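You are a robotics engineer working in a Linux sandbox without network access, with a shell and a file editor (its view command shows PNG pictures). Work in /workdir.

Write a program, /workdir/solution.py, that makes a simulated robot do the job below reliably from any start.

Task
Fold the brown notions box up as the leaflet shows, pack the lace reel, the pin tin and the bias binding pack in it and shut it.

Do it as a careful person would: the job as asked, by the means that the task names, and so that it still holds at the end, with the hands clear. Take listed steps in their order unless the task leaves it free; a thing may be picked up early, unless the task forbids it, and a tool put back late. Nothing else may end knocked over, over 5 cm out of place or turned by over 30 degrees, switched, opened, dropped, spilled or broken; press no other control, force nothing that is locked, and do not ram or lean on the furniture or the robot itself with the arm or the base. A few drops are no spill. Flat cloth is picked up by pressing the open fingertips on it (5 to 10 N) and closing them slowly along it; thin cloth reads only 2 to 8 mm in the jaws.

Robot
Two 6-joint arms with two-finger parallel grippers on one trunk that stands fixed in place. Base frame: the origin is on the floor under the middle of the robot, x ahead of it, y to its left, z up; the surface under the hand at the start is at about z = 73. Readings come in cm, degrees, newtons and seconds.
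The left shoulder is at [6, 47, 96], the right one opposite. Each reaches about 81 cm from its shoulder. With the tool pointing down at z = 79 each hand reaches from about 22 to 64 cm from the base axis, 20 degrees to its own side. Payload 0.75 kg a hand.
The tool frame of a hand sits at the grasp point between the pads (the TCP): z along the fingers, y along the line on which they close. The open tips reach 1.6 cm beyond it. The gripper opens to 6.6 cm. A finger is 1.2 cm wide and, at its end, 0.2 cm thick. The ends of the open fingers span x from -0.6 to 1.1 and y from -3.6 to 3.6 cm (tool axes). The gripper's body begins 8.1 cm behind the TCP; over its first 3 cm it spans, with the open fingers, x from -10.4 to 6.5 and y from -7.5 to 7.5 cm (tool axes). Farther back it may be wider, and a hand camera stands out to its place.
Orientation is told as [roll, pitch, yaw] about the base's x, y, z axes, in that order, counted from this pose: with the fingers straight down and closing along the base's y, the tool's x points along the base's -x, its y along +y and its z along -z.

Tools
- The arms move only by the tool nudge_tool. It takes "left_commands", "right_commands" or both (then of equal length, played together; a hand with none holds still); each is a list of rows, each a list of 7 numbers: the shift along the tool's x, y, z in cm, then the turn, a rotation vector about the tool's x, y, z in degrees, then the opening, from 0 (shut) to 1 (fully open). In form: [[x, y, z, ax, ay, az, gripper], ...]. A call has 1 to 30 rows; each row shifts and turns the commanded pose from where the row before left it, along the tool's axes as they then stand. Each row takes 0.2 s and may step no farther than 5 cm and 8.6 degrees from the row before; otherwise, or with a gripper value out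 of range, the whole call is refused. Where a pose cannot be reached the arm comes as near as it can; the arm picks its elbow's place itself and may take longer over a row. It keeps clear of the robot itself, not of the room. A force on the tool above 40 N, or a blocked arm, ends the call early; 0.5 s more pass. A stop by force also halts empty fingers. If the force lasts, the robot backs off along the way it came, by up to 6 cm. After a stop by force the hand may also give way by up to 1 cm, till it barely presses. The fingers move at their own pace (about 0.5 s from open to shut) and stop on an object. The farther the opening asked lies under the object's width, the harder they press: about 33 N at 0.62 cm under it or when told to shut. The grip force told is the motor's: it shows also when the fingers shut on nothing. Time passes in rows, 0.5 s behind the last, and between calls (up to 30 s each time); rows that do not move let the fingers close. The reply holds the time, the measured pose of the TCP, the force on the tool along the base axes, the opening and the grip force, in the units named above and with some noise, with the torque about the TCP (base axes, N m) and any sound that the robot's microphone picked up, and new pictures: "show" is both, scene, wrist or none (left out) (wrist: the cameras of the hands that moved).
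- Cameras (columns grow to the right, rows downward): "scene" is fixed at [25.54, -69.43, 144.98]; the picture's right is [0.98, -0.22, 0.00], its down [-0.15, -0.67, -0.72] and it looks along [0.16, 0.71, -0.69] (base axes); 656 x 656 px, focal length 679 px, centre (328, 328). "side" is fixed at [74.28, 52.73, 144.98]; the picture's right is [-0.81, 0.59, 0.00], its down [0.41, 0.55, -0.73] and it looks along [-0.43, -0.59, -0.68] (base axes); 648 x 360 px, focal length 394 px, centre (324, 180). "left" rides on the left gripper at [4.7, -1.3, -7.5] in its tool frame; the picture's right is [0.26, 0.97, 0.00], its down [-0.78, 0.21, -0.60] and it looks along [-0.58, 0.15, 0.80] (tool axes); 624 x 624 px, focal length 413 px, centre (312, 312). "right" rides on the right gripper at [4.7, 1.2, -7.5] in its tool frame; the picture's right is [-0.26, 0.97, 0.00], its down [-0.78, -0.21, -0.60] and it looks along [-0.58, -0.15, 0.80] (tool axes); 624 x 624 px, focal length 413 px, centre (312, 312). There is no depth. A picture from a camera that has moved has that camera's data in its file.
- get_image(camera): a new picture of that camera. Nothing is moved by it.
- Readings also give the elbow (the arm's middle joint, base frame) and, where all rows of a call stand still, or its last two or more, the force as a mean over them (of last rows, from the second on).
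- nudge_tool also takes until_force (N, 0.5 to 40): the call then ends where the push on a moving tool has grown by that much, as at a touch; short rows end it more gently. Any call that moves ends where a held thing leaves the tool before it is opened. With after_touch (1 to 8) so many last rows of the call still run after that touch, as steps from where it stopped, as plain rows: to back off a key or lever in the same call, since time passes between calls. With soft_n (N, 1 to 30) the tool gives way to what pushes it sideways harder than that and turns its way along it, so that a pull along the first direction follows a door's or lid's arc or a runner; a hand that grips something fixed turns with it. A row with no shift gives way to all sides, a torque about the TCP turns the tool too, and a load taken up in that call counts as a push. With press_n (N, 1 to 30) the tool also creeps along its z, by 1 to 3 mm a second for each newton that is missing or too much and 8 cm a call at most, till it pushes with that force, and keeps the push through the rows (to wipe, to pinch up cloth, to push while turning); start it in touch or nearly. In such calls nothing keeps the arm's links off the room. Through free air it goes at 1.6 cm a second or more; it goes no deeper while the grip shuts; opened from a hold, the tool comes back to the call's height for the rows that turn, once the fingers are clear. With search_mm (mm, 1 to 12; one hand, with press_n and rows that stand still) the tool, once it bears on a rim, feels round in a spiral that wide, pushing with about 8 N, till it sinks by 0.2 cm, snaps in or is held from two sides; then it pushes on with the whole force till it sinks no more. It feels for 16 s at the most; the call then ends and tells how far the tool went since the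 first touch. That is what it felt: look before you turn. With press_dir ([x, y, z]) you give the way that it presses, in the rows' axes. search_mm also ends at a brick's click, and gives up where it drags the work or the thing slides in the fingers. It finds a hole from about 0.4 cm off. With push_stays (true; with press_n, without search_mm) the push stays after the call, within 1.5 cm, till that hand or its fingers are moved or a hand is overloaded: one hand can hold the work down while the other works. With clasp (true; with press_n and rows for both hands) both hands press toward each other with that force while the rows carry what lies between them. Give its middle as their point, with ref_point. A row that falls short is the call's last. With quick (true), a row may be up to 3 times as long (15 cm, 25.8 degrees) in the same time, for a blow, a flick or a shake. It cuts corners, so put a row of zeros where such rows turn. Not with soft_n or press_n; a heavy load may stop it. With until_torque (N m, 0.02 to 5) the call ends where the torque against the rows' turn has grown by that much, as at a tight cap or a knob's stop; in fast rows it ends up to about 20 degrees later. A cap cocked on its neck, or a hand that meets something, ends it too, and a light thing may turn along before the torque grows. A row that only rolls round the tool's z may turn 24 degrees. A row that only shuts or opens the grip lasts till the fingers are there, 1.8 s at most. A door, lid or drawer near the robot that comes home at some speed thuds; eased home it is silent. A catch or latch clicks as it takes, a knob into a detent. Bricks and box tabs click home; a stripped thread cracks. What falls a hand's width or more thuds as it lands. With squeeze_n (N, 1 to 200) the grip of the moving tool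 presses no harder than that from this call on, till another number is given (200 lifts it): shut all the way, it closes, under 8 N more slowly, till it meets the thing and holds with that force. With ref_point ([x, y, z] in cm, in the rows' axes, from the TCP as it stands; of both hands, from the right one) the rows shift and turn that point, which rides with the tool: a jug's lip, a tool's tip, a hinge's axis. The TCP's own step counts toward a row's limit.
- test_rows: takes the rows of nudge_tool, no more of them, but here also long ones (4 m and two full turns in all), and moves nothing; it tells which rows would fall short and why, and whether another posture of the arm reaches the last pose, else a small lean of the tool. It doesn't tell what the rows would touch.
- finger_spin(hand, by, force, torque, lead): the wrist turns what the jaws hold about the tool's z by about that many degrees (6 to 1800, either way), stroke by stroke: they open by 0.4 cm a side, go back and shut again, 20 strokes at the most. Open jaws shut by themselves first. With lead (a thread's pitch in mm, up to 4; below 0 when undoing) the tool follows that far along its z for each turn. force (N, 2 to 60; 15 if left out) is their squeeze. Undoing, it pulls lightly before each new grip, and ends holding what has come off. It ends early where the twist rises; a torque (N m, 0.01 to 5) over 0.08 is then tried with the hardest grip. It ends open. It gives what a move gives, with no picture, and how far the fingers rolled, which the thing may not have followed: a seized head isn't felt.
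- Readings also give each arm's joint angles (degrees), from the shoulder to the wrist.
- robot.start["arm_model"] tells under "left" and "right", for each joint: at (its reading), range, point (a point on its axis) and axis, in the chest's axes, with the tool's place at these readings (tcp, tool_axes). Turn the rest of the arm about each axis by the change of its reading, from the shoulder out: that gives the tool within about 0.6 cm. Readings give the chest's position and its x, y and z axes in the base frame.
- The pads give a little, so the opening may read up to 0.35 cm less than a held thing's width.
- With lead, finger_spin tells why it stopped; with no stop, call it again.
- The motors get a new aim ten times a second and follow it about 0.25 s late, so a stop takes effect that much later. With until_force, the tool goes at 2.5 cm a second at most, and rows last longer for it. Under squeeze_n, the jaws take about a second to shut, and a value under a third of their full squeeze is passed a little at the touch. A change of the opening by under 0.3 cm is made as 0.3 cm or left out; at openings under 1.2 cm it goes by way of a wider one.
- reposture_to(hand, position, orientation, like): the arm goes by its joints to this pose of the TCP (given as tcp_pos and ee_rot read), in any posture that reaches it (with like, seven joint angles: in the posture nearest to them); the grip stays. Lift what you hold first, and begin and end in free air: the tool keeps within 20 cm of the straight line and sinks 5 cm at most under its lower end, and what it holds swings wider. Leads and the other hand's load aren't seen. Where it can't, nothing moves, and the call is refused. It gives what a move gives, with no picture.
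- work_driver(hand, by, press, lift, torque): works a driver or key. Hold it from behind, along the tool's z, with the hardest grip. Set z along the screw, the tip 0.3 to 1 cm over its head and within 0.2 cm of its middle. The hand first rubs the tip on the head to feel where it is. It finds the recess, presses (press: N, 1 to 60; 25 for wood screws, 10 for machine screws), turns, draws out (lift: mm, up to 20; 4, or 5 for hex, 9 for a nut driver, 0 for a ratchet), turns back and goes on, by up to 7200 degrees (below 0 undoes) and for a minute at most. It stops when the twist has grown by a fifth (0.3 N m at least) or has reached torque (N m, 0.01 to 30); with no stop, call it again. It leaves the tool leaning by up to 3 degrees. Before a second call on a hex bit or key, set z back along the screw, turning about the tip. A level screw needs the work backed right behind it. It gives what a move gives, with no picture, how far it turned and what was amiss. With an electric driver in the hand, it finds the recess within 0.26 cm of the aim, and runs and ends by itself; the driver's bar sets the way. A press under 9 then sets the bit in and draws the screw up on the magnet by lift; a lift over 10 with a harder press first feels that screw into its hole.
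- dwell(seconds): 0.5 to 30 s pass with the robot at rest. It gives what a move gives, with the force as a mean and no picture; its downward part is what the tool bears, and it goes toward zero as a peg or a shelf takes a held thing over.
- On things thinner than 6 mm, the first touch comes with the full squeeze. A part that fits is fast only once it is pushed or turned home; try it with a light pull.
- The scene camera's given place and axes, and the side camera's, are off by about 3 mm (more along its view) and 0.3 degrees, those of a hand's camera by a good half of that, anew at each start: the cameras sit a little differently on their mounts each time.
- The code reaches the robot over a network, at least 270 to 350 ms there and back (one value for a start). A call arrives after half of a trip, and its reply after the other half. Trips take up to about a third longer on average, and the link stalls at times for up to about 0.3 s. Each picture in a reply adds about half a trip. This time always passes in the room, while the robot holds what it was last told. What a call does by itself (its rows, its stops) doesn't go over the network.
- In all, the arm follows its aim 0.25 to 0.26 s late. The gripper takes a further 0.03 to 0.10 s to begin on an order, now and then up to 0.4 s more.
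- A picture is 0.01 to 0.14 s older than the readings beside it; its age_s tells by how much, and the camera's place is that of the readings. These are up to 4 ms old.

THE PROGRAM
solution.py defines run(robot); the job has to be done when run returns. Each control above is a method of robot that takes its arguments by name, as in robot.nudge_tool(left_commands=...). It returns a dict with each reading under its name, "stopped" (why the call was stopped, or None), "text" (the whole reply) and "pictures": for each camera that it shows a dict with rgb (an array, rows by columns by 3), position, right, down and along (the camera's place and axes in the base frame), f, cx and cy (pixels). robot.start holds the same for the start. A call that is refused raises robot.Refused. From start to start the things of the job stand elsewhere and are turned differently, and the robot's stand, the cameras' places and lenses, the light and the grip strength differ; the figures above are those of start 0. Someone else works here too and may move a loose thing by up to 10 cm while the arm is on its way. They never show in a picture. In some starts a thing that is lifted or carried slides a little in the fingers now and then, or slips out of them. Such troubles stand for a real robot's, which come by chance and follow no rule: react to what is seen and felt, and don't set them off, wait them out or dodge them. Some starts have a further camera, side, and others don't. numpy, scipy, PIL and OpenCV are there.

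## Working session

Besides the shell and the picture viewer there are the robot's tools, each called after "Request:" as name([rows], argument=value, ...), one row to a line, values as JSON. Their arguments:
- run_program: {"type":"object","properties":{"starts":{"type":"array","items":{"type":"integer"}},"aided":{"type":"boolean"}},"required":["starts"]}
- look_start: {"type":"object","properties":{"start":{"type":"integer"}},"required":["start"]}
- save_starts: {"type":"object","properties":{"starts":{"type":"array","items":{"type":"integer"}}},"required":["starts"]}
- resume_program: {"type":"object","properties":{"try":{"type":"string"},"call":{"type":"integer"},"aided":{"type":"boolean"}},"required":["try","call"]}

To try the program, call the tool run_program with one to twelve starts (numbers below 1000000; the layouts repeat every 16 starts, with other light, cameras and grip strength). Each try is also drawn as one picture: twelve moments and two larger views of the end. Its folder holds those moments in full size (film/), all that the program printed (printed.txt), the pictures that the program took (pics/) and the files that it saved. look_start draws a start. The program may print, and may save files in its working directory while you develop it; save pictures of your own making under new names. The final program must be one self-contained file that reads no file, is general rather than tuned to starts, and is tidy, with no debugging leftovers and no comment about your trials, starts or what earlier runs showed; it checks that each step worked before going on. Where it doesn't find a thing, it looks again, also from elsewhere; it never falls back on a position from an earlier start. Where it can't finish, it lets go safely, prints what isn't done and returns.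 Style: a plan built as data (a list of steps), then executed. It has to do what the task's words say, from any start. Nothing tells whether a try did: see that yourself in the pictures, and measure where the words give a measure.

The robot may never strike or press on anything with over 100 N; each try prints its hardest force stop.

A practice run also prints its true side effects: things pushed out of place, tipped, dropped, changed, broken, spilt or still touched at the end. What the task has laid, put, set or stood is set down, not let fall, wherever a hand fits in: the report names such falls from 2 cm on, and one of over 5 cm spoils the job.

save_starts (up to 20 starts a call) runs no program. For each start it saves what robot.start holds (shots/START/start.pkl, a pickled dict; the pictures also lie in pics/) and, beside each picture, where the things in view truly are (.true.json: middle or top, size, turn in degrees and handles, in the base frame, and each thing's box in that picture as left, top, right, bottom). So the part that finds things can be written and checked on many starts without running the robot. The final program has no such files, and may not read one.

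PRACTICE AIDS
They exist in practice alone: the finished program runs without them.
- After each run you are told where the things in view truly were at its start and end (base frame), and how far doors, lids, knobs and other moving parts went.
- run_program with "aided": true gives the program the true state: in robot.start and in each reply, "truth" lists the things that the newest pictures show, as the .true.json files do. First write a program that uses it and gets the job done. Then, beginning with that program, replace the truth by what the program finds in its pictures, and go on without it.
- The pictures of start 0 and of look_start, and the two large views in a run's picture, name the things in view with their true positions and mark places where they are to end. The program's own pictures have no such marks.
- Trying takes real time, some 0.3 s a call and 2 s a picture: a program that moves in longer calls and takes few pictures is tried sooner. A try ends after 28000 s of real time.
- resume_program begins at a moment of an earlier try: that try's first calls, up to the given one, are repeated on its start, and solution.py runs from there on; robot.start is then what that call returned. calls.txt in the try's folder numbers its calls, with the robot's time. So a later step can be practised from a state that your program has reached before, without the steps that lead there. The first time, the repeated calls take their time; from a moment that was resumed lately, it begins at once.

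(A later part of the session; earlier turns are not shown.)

```bash
cd /workdir && ls dev runs | head -80 && wc -l dev/*.py
```

```text
dev:
an1.py
an2.py
an3.py
an4.py
base.py
box.py
e1.py
e10.py
e11.py
e12.py
e13.py
e2.py
e3.py
e4.py
e5.py
e6.py
e7.py
e8.py
e9.py
fit0.py
fitlib.py
h1.py
kin.py
mot.py
ops.py

runs:
002_start4
003_start4
004_start4
005_start4
006_start4
007_start4
007_start9
008_start9
009_start9
010_start9
011_start9
012_start9
013_start9
014_start9
015_start9
016_start9
017_start9
018_start9
019_start9
020_start9
021_start9
   30 dev/an1.py
   25 dev/an2.py
   61 dev/an3.py
   11 dev/an4.py
   63 dev/base.py
   15 dev/box.py
   29 dev/e1.py
   23 dev/e10.py
   33 dev/e11.py
   19 dev/e12.py
    7 dev/e13.py
   27 dev/e2.py
   18 dev/e3.py
   24 dev/e4.py
   10 dev/e5.py
   18 dev/e6.py
   27 dev/e7.py
   14 dev/e8.py
   17 dev/e9.py
   52 dev/fit0.py
   38 dev/fitlib.py
    8 dev/h1.py
   35 dev/kin.py
   72 dev/mot.py
  122 dev/ops.py
  798 total
```

```bash
cd /workdir && cat dev/base.py dev/kin.py dev/mot.py
```

```text
import numpy as np, cv2, pickle, json
from scipy.spatial.transform import Rotation as Rot
np.set_printoptions(precision=2, suppress=True, linewidth=200)
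R0=np.diag([-1.,1.,-1.])
def eul(e): return Rot.from_euler('xyz',e,degrees=True).as_matrix()@R0
def rv(v): return Rot.from_rotvec(v,degrees=True).as_matrix()
def logr(R): return Rot.from_matrix(R).as_rotvec(degrees=True)
def unit(v):
    v=np.asarray(v,float); return v/np.linalg.norm(v)
def frame(z,y):
    z=unit(z); y=np.asarray(y,float); y=unit(y-z*(y@z)); return np.column_stack([np.cross(y,z),y,z])
class Bot:
    def __init__(s,robot,cmd=None):
        s.r=robot; s.last=robot.start; s.n=0
        s.cmd={h:s.pose(h) for h in('left','right')} if cmd is None else cmd
        s.g={h:min(1,s.last[h+'_width']/6.6) for h in('left','right')}
        s.rd=dict(robot.start)
    def pose(s,h):
        rd=getattr(s,'rd',s.last)
        return np.array(rd[h+'_tcp_pos']),eul(rd[h+'_ee_rot'])
    def take(s,r):
        s.last=r; s.rd.update(r); s.n+=1; return r
    def rows(s,h,way,step=2.5,turn=6):
        p,R=s.cmd[h]; out=[]; g=s.g[h]
        for w in way:
            q=p if w[0] is None else np.asarray(w[0],float); Q=R if w[1] is None else w[1]
            g=g if len(w)<3 or w[2] is None else w[2]
            d=logr(R.T@Q); n=max(1,int(np.ceil(max(np.linalg.norm(q-p)/step,np.linalg.norm(d)/turn)-1e-6)))
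            dp=(q-p)/n
            for i in range(n):
                out.append([*(R.T@dp),*(d/n),g]); R=R@rv(d/n)
            p=q
        return out,(p,R),g
    def go(s,left=None,right=None,step=2.5,turn=6,log=True,**kw):
        pl={h:s.rows(h,w,step,turn) for h,w in(('left',left),('right',right)) if w}
        n=max(len(v[0]) for v in pl.values())
        for h,v in pl.items(): v[0].extend([[0,0,0,0,0,0,v[2]]]*(n-len(v[0])))
        for i in range(0,n,30):
            r=s.take(s.r.nudge_tool(**{h+'_commands':[[float(x) for x in row] for row in v[0][i:i+30]] for h,v in pl.items()},**kw))
            if r['stopped']: break
        for h,v in pl.items():
            s.cmd[h]=v[1]; s.g[h]=v[2]
            if log: s.tell(h)
        if r['stopped']: print('  STOP',r['stopped'])
        return r
    def tell(s,h):
        p,R=s.pose(h); c,C=s.cmd[h]
        print(f"#{s.n} t={s.rd['time_s']:.1f} {h[0]} p={p} e={p-c} er={logr(R@C.T)} F={np.array(s.rd[h+'_ft_force'])} w={s.rd[h+'_width']}")
    def pic(s,cam):
        r=s.take(s.r.get_image(camera=cam)); return r['pictures'][cam]
    def truth(s):
        t=s.last.get('truth'); 
        if t is None: return {}
        if isinstance(t,dict): t=t.get('things',t)
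        return {x['name'].replace('brown notions box','').strip() or 'box':x for x in t}
SHORT={'left side':'LS','right side':'RS','left front ear':'LF','right front ear':'RF','left back ear':'LB','right back ear':'RB','front wall':'FW','wall top':'WT','inner wall':'IW','back wall':'BW','lid':'LID','left lid wing':'LW','right lid wing':'RW','lid flap':'FL'}
def show(b,cam='scene',tag=''):
    b.pic(cam); t=b.truth(); x=t.get('box',{})
    print('  ',tag,f'[{b.n}]',x.get('centre'),x.get('yaw'),x.get('tilt'),' '.join(f"{v}={t[k]['now']:.0f}" for k,v in SHORT.items() if k in t and abs(t[k]['now'])>.6))
    return t
def rep(b,h,p,R):
    e=Rot.from_matrix(R@R0).as_euler('xyz',degrees=True)
    b.take(b.r.reposture_to(hand=h,position=[float(x) for x in p],orientation=[float(x) for x in e])); b.cmd[h]=(np.array(p,float),R)
import numpy as np
from base import eul,logr  #X
SIDE={'left':1,'right':-1}
def Ry(a):
    c,s=np.cos(np.radians(a)),np.sin(np.radians(a)); return np.array([[c,0,s],[0,1,0],[-s,0,c]])
def Rz(a):
    c,s=np.cos(np.radians(a)),np.sin(np.radians(a)); return np.array([[c,-s,0],[s,c,0],[0,0,1]])
def Rx(a):
    c,s=np.cos(np.radians(a)),np.sin(np.radians(a)); return np.array([[1,0,0],[0,c,-s],[0,s,c]])
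TOOL=19.97
def shoulder(h): return np.array([6.,47.*SIDE[h],96.])
def chain(h,q):
    S=shoulder(h); A=Rz(q[0]); B=A@Ry(q[1]); E=S+B@[5.955,0,30]; C=B@Ry(q[2]); W=E+30*C[:,2]
    D=C@Rz(q[3]); F=D@Ry(q[4]); R=F@Rz(q[5])
    return W+TOOL*R[:,2],R,np.array([S,S,E,E,W,W]),np.array([A[:,2],A[:,1],A[:,1],C[:,2],D[:,1],R[:,2]])
def fk(h,q): return chain(h,q)[:2]
def jac(h,q):
    p,R,P,A=chain(h,q); return np.vstack([np.cross(A,p-P).T,A.T])
def qread(h,rd):
    q=np.array(rd[h+'_joint angles'],float)[[0,1,3,4,5,6]]; return q*[-SIDE[h],1,1,-SIDE[h],1,-SIDE[h]]
LO=np.array([-175,-104,2,-175,-105,-175.]); HI=np.array([175,70,178,175,126,175.])
def ik(h,p,R,near=None):
    w=np.asarray(p)-TOOL*R[:,2]-shoulder(h); a=np.degrees(np.arctan2(w[1],w[0])); r=np.hypot(w[0],w[1]); d=np.hypot(r,w[2]); U=np.hypot(5.955,30); o=np.degrees(np.arctan2(5.955,30))
    c=(d*d-U*U-900)/(60*U)
    if abs(c)>1: return None
    e=np.arccos(c); b=np.degrees(np.arctan2(r,w[2])-np.arctan2(30*np.sin(e),U+30*np.cos(e)))-o; e=np.degrees(e)+o
    M=(Rz(a)@Ry(b+e)).T@R; t=np.degrees(np.arccos(np.clip(M[2,2],-1,1)))
    f=np.degrees(np.arctan2(M[1,2],M[0,2])); g=np.degrees(np.arctan2(M[2,1],-M[2,0]))
    wr=lambda x:(x+180)%360-180
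    Q=[np.array([a,b,e,f,t,g]),np.array([a,b,e,wr(f+180),-t,wr(g+180)])]
    return Q[0] if near is None else min(Q,key=lambda q:np.abs(q-near).sum())
def qfuse(h,rd):
    q=qread(h,rd);p,R=fk(h,q);J=jac(h,q);J[:3]*=np.pi/180
    A=np.vstack([J[:3]/.012,J[3:]/.03,np.eye(6)/.03]);y=np.r_[(rd[h+'_tcp_pos']-p)/.012,logr(eul(rd[h+'_ee_rot'])@R.T)/.03,np.zeros(6)]
    return q+np.linalg.lstsq(A,y,rcond=None)[0]
CAL={(4,'left'):[-.9,-.23,.47,.1,-2.12,-.9],(4,'right'):[-.88,.3,-.42,.36,2.1,.16],(9,'left'):[.59,-.13,.33,-1.18,.07,1.61],(9,'right'):[1.1,.01,.17,-2.07,-1.11,2.33]}
GIVE=np.array([.87,.26,.2,.69,.33,8])
def wrench(*FP): return sum(np.r_[F,np.cross(r,F)] for F,r in FP)
def lag(h,q,s):
    p,R,P,A=chain(h,q); t=np.zeros(6)
    for k,c,m in((1,(P[1]+P[2])/2,.8),(2,(P[2]+P[4])/2,.7),(4,P[4]+R[:,2]*7,.9)):
        for j in(1,2):
            if j<=k: t[j]+=np.cross((c-P[j])/100,[0,0,-9.81*m])@A[j]
    return np.array([0,-.145*t[1],-.11*t[2],0,0,0])+s*np.array([.12,.35+.055*abs(t[1]),.3,.15,.2,.15])
class Arm:
    def __init__(a,h,rd,off):
        a.h=h; a.off=np.array(off,float); a.sync(rd); a.g=min(1,rd[h+'_width']/6.6)
    def sync(a,rd):
        a.q=qfuse(a.h,rd); a.aim=(np.array(rd[a.h+'_tcp_pos']),eul(rd[a.h+'_ee_rot'])); a.s=np.zeros(6); a.w=np.zeros(6)
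    def want(a): return fk(a.h,a.q+a.off)
    def solve(a,p,R):
        q=ik(a.h,p,R,a.q+a.off)
        if q is None or (q<LO+1).any() or (q>HI-1).any() or q[2]<20: raise RuntimeError(f'unreachable {a.h} {p} {q}')
        return q-a.off
    def row(a,q,g,w):
        a.s=np.clip(a.s+(q-a.q)/.12,-1,1); a.q=q; a.g=g; a.w=w
        p,R=fk(a.h,q+lag(a.h,q,a.s)-GIVE*(jac(a.h,q).T@w)/100); P,Q=a.aim; a.aim=(p,R)
        return [float(x) for x in(*(Q.T@(p-P)),*logr(Q.T@R),g)]
class Rob:
    def __init__(s,robot,st,box=None):
        s.r=robot; s.rd=dict(robot.start); s.last=robot.start; s.n=0; s.box=box
        s.arm={h:Arm(h,s.rd,CAL[st,h]) for h in SIDE}
    def anchor(s,h,p=None,R=None):
        a=s.arm[h]; q=qfuse(h,s.rd)
        if p is not None: a.q=q; q2=a.solve(np.asarray(p,float),R); a.s=np.clip((q2-q)/.12,-1,1); q=q2
        a.q=q; p,R=fk(h,q+lag(h,q,a.s)); e=Rot.from_matrix(R@R0).as_euler('xyz',degrees=True); k=-SIDE[h]
        s.take(s.r.reposture_to(hand=h,position=[float(x) for x in p],orientation=[float(x) for x in e],like=[float(x) for x in(k*q[0],q[1],0,q[2],k*q[3],q[4],k*q[5])])); a.aim=(p,R)
    take=Bot.take; pic=Bot.pic; truth=Bot.truth
    def true(s,h): return fk(h,qfuse(h,s.rd)+s.arm[h].off)
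    def go(s,left=None,right=None,step=2.5,turn=5,log=True,joint=False,**kw):
        W={h:w for h,w in(('left',left),('right',right)) if w}; rows={h:[] for h in W}
        for i in range(max(map(len,W.values()))):
            seg={}; n=1
            for h,w in W.items():
                a=s.arm[h]; p,R=a.want(); x=w[min(i,len(w)-1)]
                p2=p if x[0] is None else np.asarray(x[0],float); R2=R if x[1] is None else x[1]; g=a.g if len(x)<3 or x[2] is None else min(1,x[2]/6.6)
                d=logr(R.T@R2); seg[h]=(p,R,p2,d,g,a.q,a.solve(p2,R2) if joint else None,a.w,np.asarray(x[3],float) if len(x)>3 else np.zeros(6))
                n=max(n,np.linalg.norm((seg[h][8]-a.w)[:3])/5)
                n=max(n,np.linalg.norm(p2-p)/step,np.linalg.norm(d)/turn)
                if joint: n=max(n,np.abs(seg[h][6]-a.q).max()/turn*1.2)
            n=int(np.ceil(n-1e-6))
            for k in range(1,n+1):
                for h,(p,R,p2,d,g,q1,q2,w1,w2) in seg.items():
                    a=s.arm[h]; rows[h].append(a.row(q1+(q2-q1)*k/n if joint else a.solve(p+(p2-p)*k/n,R@rv(d*k/n)),g,w1+(w2-w1)*k/n))
        for i in range(0,len(next(iter(rows.values()))),30):
            r=s.take(s.r.nudge_tool(**{h+'_commands':v[i:i+30] for h,v in rows.items()},**kw))
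            extra=[l for l in r['text'].split('\n') if not l.startswith(('stops so','left_','right_','time_s','chest','left joints','right joints'))]
            if extra: print('   TXT',extra)
            if r['stopped']:
                for h in W: s.arm[h].sync(s.rd)
                break
        if log:
            for h in W: s.tell(h)
        return r
    def tell(s,h):
        p,R=s.true(h); c,C=s.arm[h].want()
        print(f"#{s.n} t={s.rd['time_s']:.0f} {h[0]} e={(p-c).round(2)} er={logr(R@C.T).round(1)} F={np.array(s.rd[h+'_ft_force']).round(0)} w={s.rd[h+'_width']} g={s.rd[h+'_gripper_force']}")
    def B(s,u,v,z): return Rz(s.box[2])@[u,v,0]+[s.box[0],s.box[1],73+z]
    def look(s,cam,tag=''):
        t=show(s,cam,tag)
        M={'box':(0,0),'front wall':(0,-9.3),'back wall':(0,9.3),'lid':(0,18.1),'inner wall':(0,-14.75)}
        if 'box' in t:
            ax=[np.array(t[k]['axis'][:2])*sg for k,sg in(('front wall',-1),('back wall',1)) if k in t]
            y=t['box']['yaw']
            if ax: v=np.mean(ax,0); y=(y+np.degrees(np.arctan2(v[1],v[0])))/2
            s.box=np.array([*t['box']['centre'][:2],y])
        return t
```

```bash
cd /workdir && cat dev/h1.py dev/box.py dev/ops.py dev/e13.py
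```

```text
def lean(h,p,t,roll=0):
    d=unit(np.r_[(np.asarray(p)-shoulder(h))[:2],0]); z=d*np.sin(np.radians(t))+[0,0,-np.cos(np.radians(t))]
    return frame(z,np.cross([0,0,1],d))@Rz(roll)
def tip(p,R,w=0,sg=0): return (np.asarray(p)-R@[0,sg*w/2,1.6],R,w)
def cs(a): return np.cos(np.radians(a)),np.sin(np.radians(a))
UP=np.array([0,0,1.])
def hinge_tool(e,phi,lam,sg): return rv(np.cross(e,UP)*phi)@frame(-UP,sg*e)@Ry(lam)
def push(F,R): return wrench((np.asarray(F,float),R@[0,0,1.6]))
TABLE=73.
# name: parent, hinge point (u,v), outward direction, length
PANELS={'LS':('F',(-8.65,0),(-1,0),4.8),'RS':('F',(8.65,0),(1,0),4.8),
 'LF':('LS',(-8.65,-6.57),(0,-1),6.),'RF':('RS',(8.65,-6.57),(0,-1),6.),'LB':('LS',(-8.65,6.57),(0,1),5.4),'RB':('RS',(8.65,6.57),(0,1),5.4),
 'FW':('F',(0,-6.9),(0,-1),4.8),'WT':('FW',(0,-11.7),(0,-1),.71),'IW':('WT',(0,-12.41),(0,-1),4.7),
 'BW':('F',(0,6.9),(0,1),4.8),'LID':('BW',(0,11.7),(0,1),12.8),'LW':('LID',(-8.2,19.3),(-1,0),4.),'RW':('LID',(8.2,19.3),(1,0),4.),'FL':('LID',(0,24.5),(0,1),3.9)}
class Box:
    def __init__(s,pose,ang=None): s.pose=np.array(pose,float); s.ang={k:0. for k in PANELS}|(ang or {})
    def but(s,**ang): return Box(s.pose,s.ang|ang)
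    def T(s,k):
        if k=='F': return Rz(s.pose[2]),np.array([*s.pose[:2],TABLE+.15])
        par,o,e,_=PANELS[k]; R,p=s.T(par); o=np.array([*o,0.]); Q=rv(np.cross([*e,0],UP)*s.ang[k]); return R@Q,p+R@(o-Q@o)
    def pt(s,k,u,v,z=0): R,p=s.T(k); return p+R@[u,v,z]
    def hinge(s,k):
        par,o,e,_=PANELS[k]; R,p=s.T(par); return p+R@[*o,0],R@[*e,0],R[:,2]
HOME={h:np.array([30,33*SIDE[h],97.]) for h in SIDE}
def ok(h,ways,far=59.2):
    for w in ways:
        if np.linalg.norm(w[0]-TOOL*w[1][:,2]-shoulder(h))>far: return False
        q=ik(h,w[0],w[1])
        if q is None or (q<LO+3).any() or (q>HI-3).any(): return False
    return True
def corner(R,down): d=R[:,0]@down; return .6*np.clip(d/.05,-1,1)
def at(p,R,w=0,f=0,F=None,g=None,down=-UP):
    r=R@[corner(R,down),f*w/2,1.6]
    return (p-r,R,w if g is None else g,np.zeros(6) if F is None else wrench((np.asarray(F,float),r)))
class Ex(Rob):
    def __init__(s,robot,st,pose,ang=None):
        Rob.__init__(s,robot,st,np.array(pose,float)); s.b=Box(pose,ang)
        for h in SIDE: s.anchor(h)
    def see(s,cam='scene',tag=''):
        t=s.look(cam,tag); s.b.pose=np.array(s.box,float)
        for k,v in SHORT.items():
            if k in t: s.b.ang[v]=t[k]['now']
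    def peek(s,cam,tag=''): show(s,cam,tag)
    def travel(s,h,w,z=85):
        a=s.arm[h]; p,R=a.want(); q=np.array(w[0]); q[2]=max(q[2],z)
        if p[2]<z-.5: s.go(**{h:[(np.r_[p[:2],z],R)]},step=3,log=0)
        s.go(**{h:[(q,w[1],w[2])]},joint=True,step=4,turn=7,log=0,squeeze_n=200)
        if q[2]>w[0][2]+.01: s.go(**{h:[w[:3]]},log=0)
    def home(s,h): s.travel(h,(HOME[h],lean(h,HOME[h],0),6.6))
    def hold(s,h,p,F=16,lam=None):
        for l in range(20,55,5) if lam is None else [lam]:
            R=lean(h,p,l)
            if ok(h,[at(p,R),at(p+11*UP,R)],58): break
        s.travel(h,at(p+3*UP,R)); s.go(**{h:[at(p+UP,R),at(p,R),at(p,R,F=F*UP)]},step=1)
    def unhold(s,h):
        p,R=s.arm[h].want(); s.go(**{h:[(p,R),(p+3*UP,R)]},log=0)
    def pick_lean(s,h,k,t,phis,rs=(0,6)):
        O,e,n=s.b.hinge(k); ax=np.cross(e,n); O=O+t*ax
        sg=1 if (frame(-UP,e)[:,0]@(shoulder(h)-O))>0 else -1
        for lam in range(0,45,5):
            for l in(-lam,lam):
                W=[(O+r*(rv(ax*max(phi,0))@n)+(3*e if phi<=0 else 0),hinge_tool(e,phi,l,sg)) for phi in phis for r in rs]
                if ok(h,W,58): print('  lean',k,h,l,sg); return l,sg
        raise RuntimeError('no lean '+k)
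    def pinch(s,h,k,t,lam,sg,a=None,top=35,L=None):
        O,e,n=s.b.hinge(k); O=O+t*np.cross(e,n)+.15*n; L=L or PANELS[k][3]; a=a or min(6.25-L,1.9); gap=6.6-a-L
        def P(phi,w,Fi=0,Fo=0,g=None,z=0,a=a):
            R=hinge_tool(e,phi,lam,sg); xc=corner(R,-UP if phi<0 else hinge_tool(e,phi,0,sg)[:,2]); ri=R@[xc,-sg*w/2,1.6]; ro=R@[xc,sg*w/2,1.6]
            return (O-a*e+UP*(z+.2*max(0,cs(phi)[1]))-ri,R,w if g is None else g,wrench((Fi*UP,ri),(Fo*UP,ro)))
        w=a+L; f=-np.degrees(.3/w); G=lambda *W,**kw:s.go(**{h:list(W)},**kw)
        s.travel(h,P(f-.4,6.6,z=2.5))
        G(P(f-.4,6.6,z=1),P(f-.4,6.6),P(f-.4,6.6,8,2),step=1,log=0)
        G(*[P(f-.4,w-.1,8,2)]*3,P(f,w-.1,16,1),log=0)
        wd=lambda th:np.hypot(a+L*cs(th)[0],L*cs(th)[1])-.3
        G(*[P(f,w-.3,16,1,w-.65)]*3,P(2,w-.3,18,-2,w-.65),P(20,wd(26),18,-2,w-.65),P(top,wd(top*1.25),18,-2,w-1.),squeeze_n=9,turn=3)
        w=s.rd[h+'_width']
        G(*[P(top,w+.5,10)]*2,P(top,w+.5,z=.2),P(top,6.6,z=1.5,a=1),P(0,6.6,z=2.5,a=1),log=0)
    def grab(s,h,k,t,lam,sg,th0,deep=3,L=None,O=None):
        H,e,n=s.b.hinge(k); e=unit(e*[1,1,0]); n=UP; O=(H if O is None else O)+t*np.cross(e,n); L=L or PANELS[k][3]; R=hinge_tool(e,0,lam,sg)
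        E=lambda th:(L*cs(th)[0]+.15*cs(th)[1],L*cs(th)[1]-.15*cs(th)[0])
        d=min(deep,E(th0)[1]-.3)
        def P(th,w=None,g=None):
            x,z=E(th); ww=d/np.tan(np.radians(th))+.3/cs(th)[1]; ww=min(ww,x+.2)
            return at(O+e*(x-ww/2)+n*(z-d),R,g=w if w is not None else ww-.3 if ww>1.6 else 0)
        G=lambda *W,**kw:s.go(**{h:list(W)},**kw); p=P(th0,6.6)
        s.travel(h,(p[0]+(d+1)*UP,*p[1:]),z=min(85,p[0][2]+d+1) if np.linalg.norm(s.arm[h].want()[0]-p[0])<8 else 85)
        G(p,log=0); G(*[P(th) for th in np.linspace(th0,90,9)],P(90),P(90),squeeze_n=30)
        return O,e,L-d
    def roll(s,h,O,e,r,lam,sg,phi,g=0,**kw):
        def P(f): R=hinge_tool(e,f,lam,sg); z=hinge_tool(e,f,0,sg)[:,2]; return at(O-r*z,R,g=g,down=z)
        s.go(**{h:[P(f) for f in phi]},**kw)
    def letgo(s,h,up=4):
        p,R=s.arm[h].want(); s.go(**{h:[(p,R,2),(p,R,3),(p,R,4.5),(p,R,6),(p,R,6.6),(p+up*UP,R,6.6)]},log=0)
    def wall(s,h,k,t,top=50):
        lam,sg=s.pick_lean(h,k,t,(-3,20,35,top))
        s.pinch(h,k,t,lam,sg); s.see(h,'pinched')
        s.grab(h,k,t,lam,sg,s.b.ang[k]); s.peek(h,'grab1'); s.letgo(h,2); s.see(h,'free')
        O,e,r=s.grab(h,k,t,lam,sg,s.b.ang[k],2.4); s.peek(h,'grab2')
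        s.roll(h,O,e,r,lam,sg,np.linspace(0,top,6),squeeze_n=200); s.peek(h,'over')
        s.roll(h,O,e,r,lam,sg,np.linspace(top,0,6),log=0); s.letgo(h); s.see(h,'done')
    def drag(s,h,goal):
        for i in range(3):
            d=np.r_[goal[:2]-s.b.pose[:2],0]; a=goal[2]-s.b.pose[2]
            if np.linalg.norm(d)<.7 and abs(a)<2.5: break
            p=s.b.pt('F',0,0,.15); R=lean(h,p,15); Q=Rz(a)@R; F=12*UP
            s.travel(h,at(p+2*UP,R,6.6),z=78); u=-.5*12*unit(d)
            s.go(**{h:[at(p+UP,R,6.6),at(p,R,6.6),at(p,R,6.6,F=F),at(p,R,6.6,F=F+u),at(p+d,Q,6.6,F=F+u),at(p+d,Q,6.6,F=F),at(p+d,Q,6.6),at(p+d+3*UP,Q,6.6)]},step=1,log=0); s.see(h,'drag')
    def ear(s,h,k):
        O,e,n=s.b.hinge(k); side=PANELS[k][0]; H=s.b.hinge(side); up=s.b.T(side)[0]@[*PANELS[side][2],0]; O=O+2.9*up; nh=unit(n*[1,1,0])
        sg=1 if (frame(-UP,nh)[:,0]@(shoulder(h)-O))>0 else -1
        for lam in range(0,-50,-5):
            R=hinge_tool(nh,0,lam,sg)
            P=lambda a,c,w=4.4,z=0,g=None:at(O+a*e+c*n+z*UP,R,w,sg,g=g)
            W=[P(3.8,-2.2,z=3.5),P(3.8,-2.2),P(3.8,0),P(3.4,1.8),P(2.2,2.8),P(.8,3.2),P(-1.2,3.2),P(-2.6,2.6,3.4),P(-3.2,1.8,1.9),P(-3.2,1.1,.5,g=0)]
            if ok(h,W,58.5): break
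        print('  ear',k,lam); G=lambda *W,**kw:s.go(**{h:list(W)},**kw)
        s.travel(h,W[0]); G(*W[1:7],step=1.2); s.peek(h,'swept')
        G(*W[7:],W[-1],W[-1],W[-1],step=.7,squeeze_n=15); s.peek(h,'squeezed')
        G(W[8],W[7],W[6],W[5],P(2.4,2.8),P(2.4,2.8,z=4),step=1,log=0); s.see(h,'done')
    def front(s,h):
        lam,sg=s.pick_lean(h,'IW',0,(-3,20,42))
        s.pinch(h,'IW',0,lam,sg,a=.4,top=42); s.see(h,'pinched')
        rel=s.b.ang['IW']+s.b.ang['WT']; O=s.b.pt('WT',0,-12.1)
        s.grab(h,'IW',0,lam,sg,rel,L=5,O=O); s.peek(h,'grab1'); s.letgo(h,2); s.see(h,'free')
        rel=s.b.ang['IW']+s.b.ang['WT']
        O,e,r=s.grab(h,'IW',0,lam,sg,rel,2.,L=5,O=O); s.peek(h,'grab2')
        def P(f,rel):
            b=s.b.but(FW=f,WT=rel/2,IW=rel/2); z=hinge_tool(e,f+rel-90,0,sg)[:,2]
            return at(b.pt('IW',0,-12.1-r),hinge_tool(e,f+rel-90,lam2,sg),g=0,down=z)
        for lam2 in(0,-5,5,-10,10,-15,15,-20,20,-25,25,-30,30):
            if ok(h,[P(100,40)],58.5): break
        print('  lam2',lam2); G=lambda *W,**kw:s.go(**{h:list(W)},**kw)
        G(P(0,90),P(15,75),P(30,62),P(45,52),P(60,45),step=1); s.peek(h,'carry')
        G(P(75,42),P(88,40),P(100,40),step=1); s.peek(h,'carry')
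        G(P(85,42),P(70,42),P(55,42),step=1,log=0); s.letgo(h); s.see(h,'done')
    def tuck(s,h):
        O,e,n=s.b.hinge('FW'); sg=1 if (frame(-UP,-e)[:,0]@(shoulder(h)-O))>0 else -1; R=hinge_tool(-e,0,0,sg)
        def P(f,rel,w=6.6,r=3.2,out=.15,z=0,g=None): return at(s.b.but(FW=f,WT=rel/2,IW=rel/2).pt('IW',0,-12.41-r,-out)+z*UP,R,w,sg,g=g)
        f=s.b.ang['FW']; rel=s.b.ang['IW']+s.b.ang['WT']; G=lambda *W,**kw:s.go(**{h:list(W)},**kw)
        s.travel(h,P(f,rel,out=2,z=3),z=86); G(P(f,rel,out=2),P(f,rel),P(75,55),step=1); s.peek(h,'t1')
        G(P(90,70),P(90,90),step=1); s.peek(h,'t2')
        G(P(90,110),P(90,130,5.5),step=.7); s.peek(h,'t3')
        G(P(90,145,3.6),P(90,160,2.2),step=.7,squeeze_n=200); s.peek(h,'t4')
        G(*[P(90,180,1,g=0)]*6,step=.7); s.peek(h,'t5')
        s.letgo(h,6); s.see(h,'done')
def run(robot):
    b=Ex(robot,9,[44.59,-11.59,2.57]); b.home('left')
    b.drag('right',np.array([41.5,-11,0])); b.home('right')
    b.hold('left',b.b.pt('LID',0,20,.15))
    b.wall('right','RS',3,52); b.wall('right','LS',-3,52)
    b.ear('right','RF'); b.ear('right','LF')
    b.home('right'); b.unhold('left'); b.home('left'); b.see()
```

```bash
cd /workdir && cat runs/021_start9/printed.txt | tail -40 && cat runs/021_start9/calls.txt | sed -n 55,90p | cut -c1-150 && ls runs/021_start9/pics && cat sheet.py
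```

```text
   drag [7] [41.9, -11.0, 73.2] 1.0 0 
#12 t=23 l e=[-0.14 -0.11  0.08] er=[-0.1 -0.1 -0.3] F=[-4.  5. 26.] w=0.0 g=23.2
  lean RS right -10 -1
#17 t=36 r e=[ 0.18 -0.23 -0.2 ] er=[ 0.   0.4 -0.4] F=[8. 6. 6.] w=5.12 g=0.0
   pinched [19] [41.8, -11.0, 73.2] 1.0 0 RS=15
#22 t=45 r e=[ 0.09  0.09 -0.02] er=[ 0.2 -0.2 -0.5] F=[15. 10. -5.] w=0.18 g=30.8
   grab1 [23] [41.7, -11.0, 73.2] 1.0 0 RS=89
   free [25] [41.7, -11.0, 73.2] 1.0 0 RS=46
#28 t=55 r e=[ 0.06 -0.03 -0.08] er=[ 0.  -0.2 -0.4] F=[17.  9. -6.] w=0.18 g=29.8
   grab2 [29] [41.7, -11.1, 73.3] 1.0 1 RS=90 LID=1
#30 t=60 r e=[ 0.24 -0.25 -0.05] er=[ 0.5  0.5 -0.6] F=[4. 3. 3.] w=0.21 g=30.2
   over [31] [41.5, -11.2, 73.2] 0.0 0 RS=138 RF=-4 RB=-4
   done [34] [41.5, -11.2, 73.2] 0.0 0 RS=74 RF=-1 LB=1 RB=-1
  lean LS right -5 1
#40 t=81 r e=[-0.1   0.13 -0.12] er=[-0.3  0.1 -0. ] F=[-6. -3. 21.] w=5.41 g=4.0
   pinched [42] [41.5, -11.2, 73.2] 0.0 0 LS=18 LB=1 RB=-1
#45 t=91 r e=[-0.02  0.06  0.1 ] er=[-0.1 -0.1  0.1] F=[-6. -5.  2.] w=0.21 g=30.1
   grab1 [46] [41.5, -11.2, 73.4] 0.0 1 LS=88 LB=1 RB=-1 LID=1
   free [48] [41.5, -11.2, 73.2] 0.0 0 LS=46 LB=1 RB=-1
#51 t=101 r e=[-0.24  0.18 -0.  ] er=[-0.2  0.2 -0. ] F=[-7. -5.  2.] w=0.18 g=29.8
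   grab2 [52] [41.2, -11.3, 73.4] -1.0 2 LS=89 LB=1 RB=-1 LID=1
#53 t=106 r e=[-0.4   0.22  0.02] er=[-0.5  0.   0.3] F=[-15.  -9.   6.] w=0.21 g=30.3
   over [54] [41.3, -11.3, 73.2] -1.0 0 LS=139 LF=-5 LB=-5
   done [57] [41.3, -11.3, 73.2] -1.0 0 LS=75 LF=-1 LB=-1 RB=-1 BW=-1 LID=1
  ear RF 0
#61 t=122 r e=[ 0.35 -0.61 -0.04] er=[-0.3 -0.2 -0.5] F=[-10.  -8.   3.] w=4.37 g=0.0
   swept [62] [41.3, -11.2, 73.6] -1.0 3 RS=86 RF=114 RB=-1 FW=-2 BW=2 LID=1
#63 t=125 r e=[ 0.14 -0.51 -0.05] er=[-0.3 -0.2  0. ] F=[-10.  -9.   6.] w=0.6 g=23.7
   squeezed [64] [41.3, -11.3, 73.1] 0.0 0 RS=87 RF=172 LB=-1 RB=-1
   done [66] [41.3, -11.3, 73.2] 0.0 0 RS=70 RF=91 LB=-1
  ear LF 0
#70 t=138 r e=[-0.09 -0.24  0.02] er=[-0.5  0.1 -0.1] F=[-6. -8.  3.] w=4.34 g=0.1
   swept [71] [41.4, -11.2, 73.2] 0.0 0 LS=123 LF=1 LB=-1 WT=1 IW=1
#72 t=141 r e=[ 0.01 -0.11  0.  ] er=[-0.3  0.  -0.1] F=[-6. -5.  4.] w=0.0 g=23.5
   squeezed [73] [41.4, -11.2, 73.1] 0.0 0 LS=99 LF=1 LB=-1 RB=-1 WT=1
   done [75] [41.5, -11.2, 73.2] 0.0 0 LS=75 LF=1 LB=-1 IW=1
    [81] [41.5, -11.2, 73.2] 0.0 0 LS=75 LF=1 RF=91 IW=1
55 110.0 s nudge_tool
56 113.4 s nudge_tool
57 113.7 s get_image
58 115.1 s nudge_tool
59 117.8 s nudge_tool
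60 119.0 s nudge_tool
61 122.4 s nudge_tool
62 122.7 s get_image
63 125.3 s nudge_tool
64 125.6 s get_image
65 129.0 s nudge_tool
66 129.3 s get_image
67 130.5 s nudge_tool
68 133.1 s nudge_tool
69 134.3 s nudge_tool
70 137.7 s nudge_tool
71 138.1 s get_image
72 140.7 s nudge_tool
73 141.0 s get_image
74 144.4 s nudge_tool
75 144.7 s get_image
76 145.8 s nudge_tool
77 148.5 s nudge_tool
78 150.5 s nudge_tool
79 151.9 s nudge_tool
80 154.3 s nudge_tool
81 154.6 s get_image
000_left.json
000_left.png
000_right.json
000_right.png
000_scene.json
000_scene.png
000_side.json
000_side.png
009_right.json
009_right.png
025_right.json
025_right.png
030_right.json
030_right.png
032_right.json
032_right.png
037_right.json
037_right.png
040_right.json
040_right.png
044_right.json
044_right.png
054_right.json
054_right.png
059_right.json
059_right.png
062_right.json
062_right.png
067_right.json
067_right.png
069_right.json
069_right.png
073_right.json
073_right.png
079_right.json
079_right.png
082_right.json
082_right.png
084_right.json
084_right.png
090_right.json
090_right.png
093_right.json
093_right.png
095_right.json
095_right.png
102_scene.json
102_scene.png
import sys,glob,cv2,numpy as np
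from PIL import Image
# sheet.py run pattern cols size [from to]
run,pat,cols,sz=sys.argv[1],sys.argv[2],int(sys.argv[3]),int(sys.argv[4])
d=glob.glob(f'/workdir/runs/{int(run):03d}_*')[0] if run.isdigit() else run
fs=sorted(f for p in pat.split(',') for f in glob.glob(f'{d}/pics/*{p}*.png'))
if len(sys.argv)>5: fs=[f for f in fs if int(sys.argv[5])<=int(f.split('/')[-1].split('_')[0])<=int(sys.argv[6])]
ims=[]
for f in fs:
    a=np.array(Image.open(f).convert('RGB')); k=sz/max(a.shape[:2]); a=cv2.resize(a,None,fx=k,fy=k,interpolation=cv2.INTER_AREA)
    o=np.zeros((sz,sz,3),np.uint8); o[:a.shape[0],:a.shape[1]]=a[:sz,:sz]; cv2.putText(o,f.split('/')[-1][:-4],(3,14),0,.5,(255,255,0),1); ims.append(o)
while len(ims)%cols: ims.append(ims[0]*0)
Image.fromarray(np.vstack([np.hstack(ims[i:i+cols]) for i in range(0,len(ims),cols)])).save('/workdir/tmp/s.png')
```

View /workdir/start0/pics/000_scene.png

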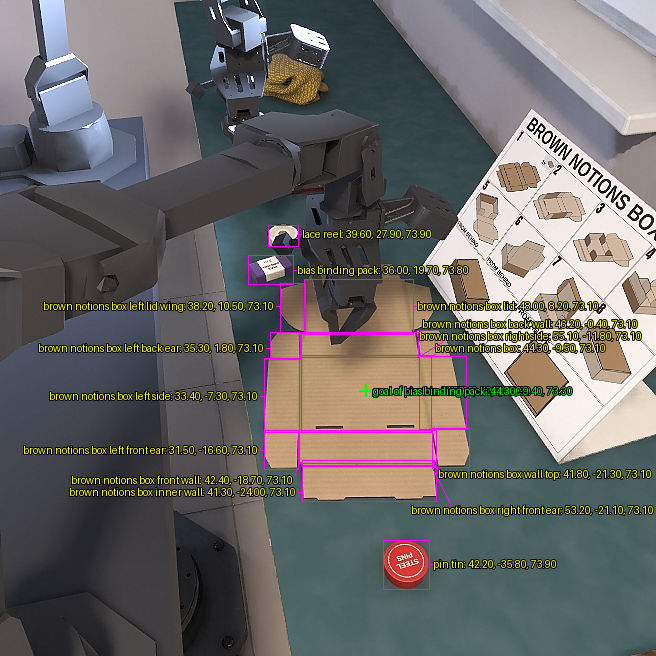

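```bash
cd /workdir && python3 sheet.py 21 right 3 416 79 95
```

```text
(no output)
```

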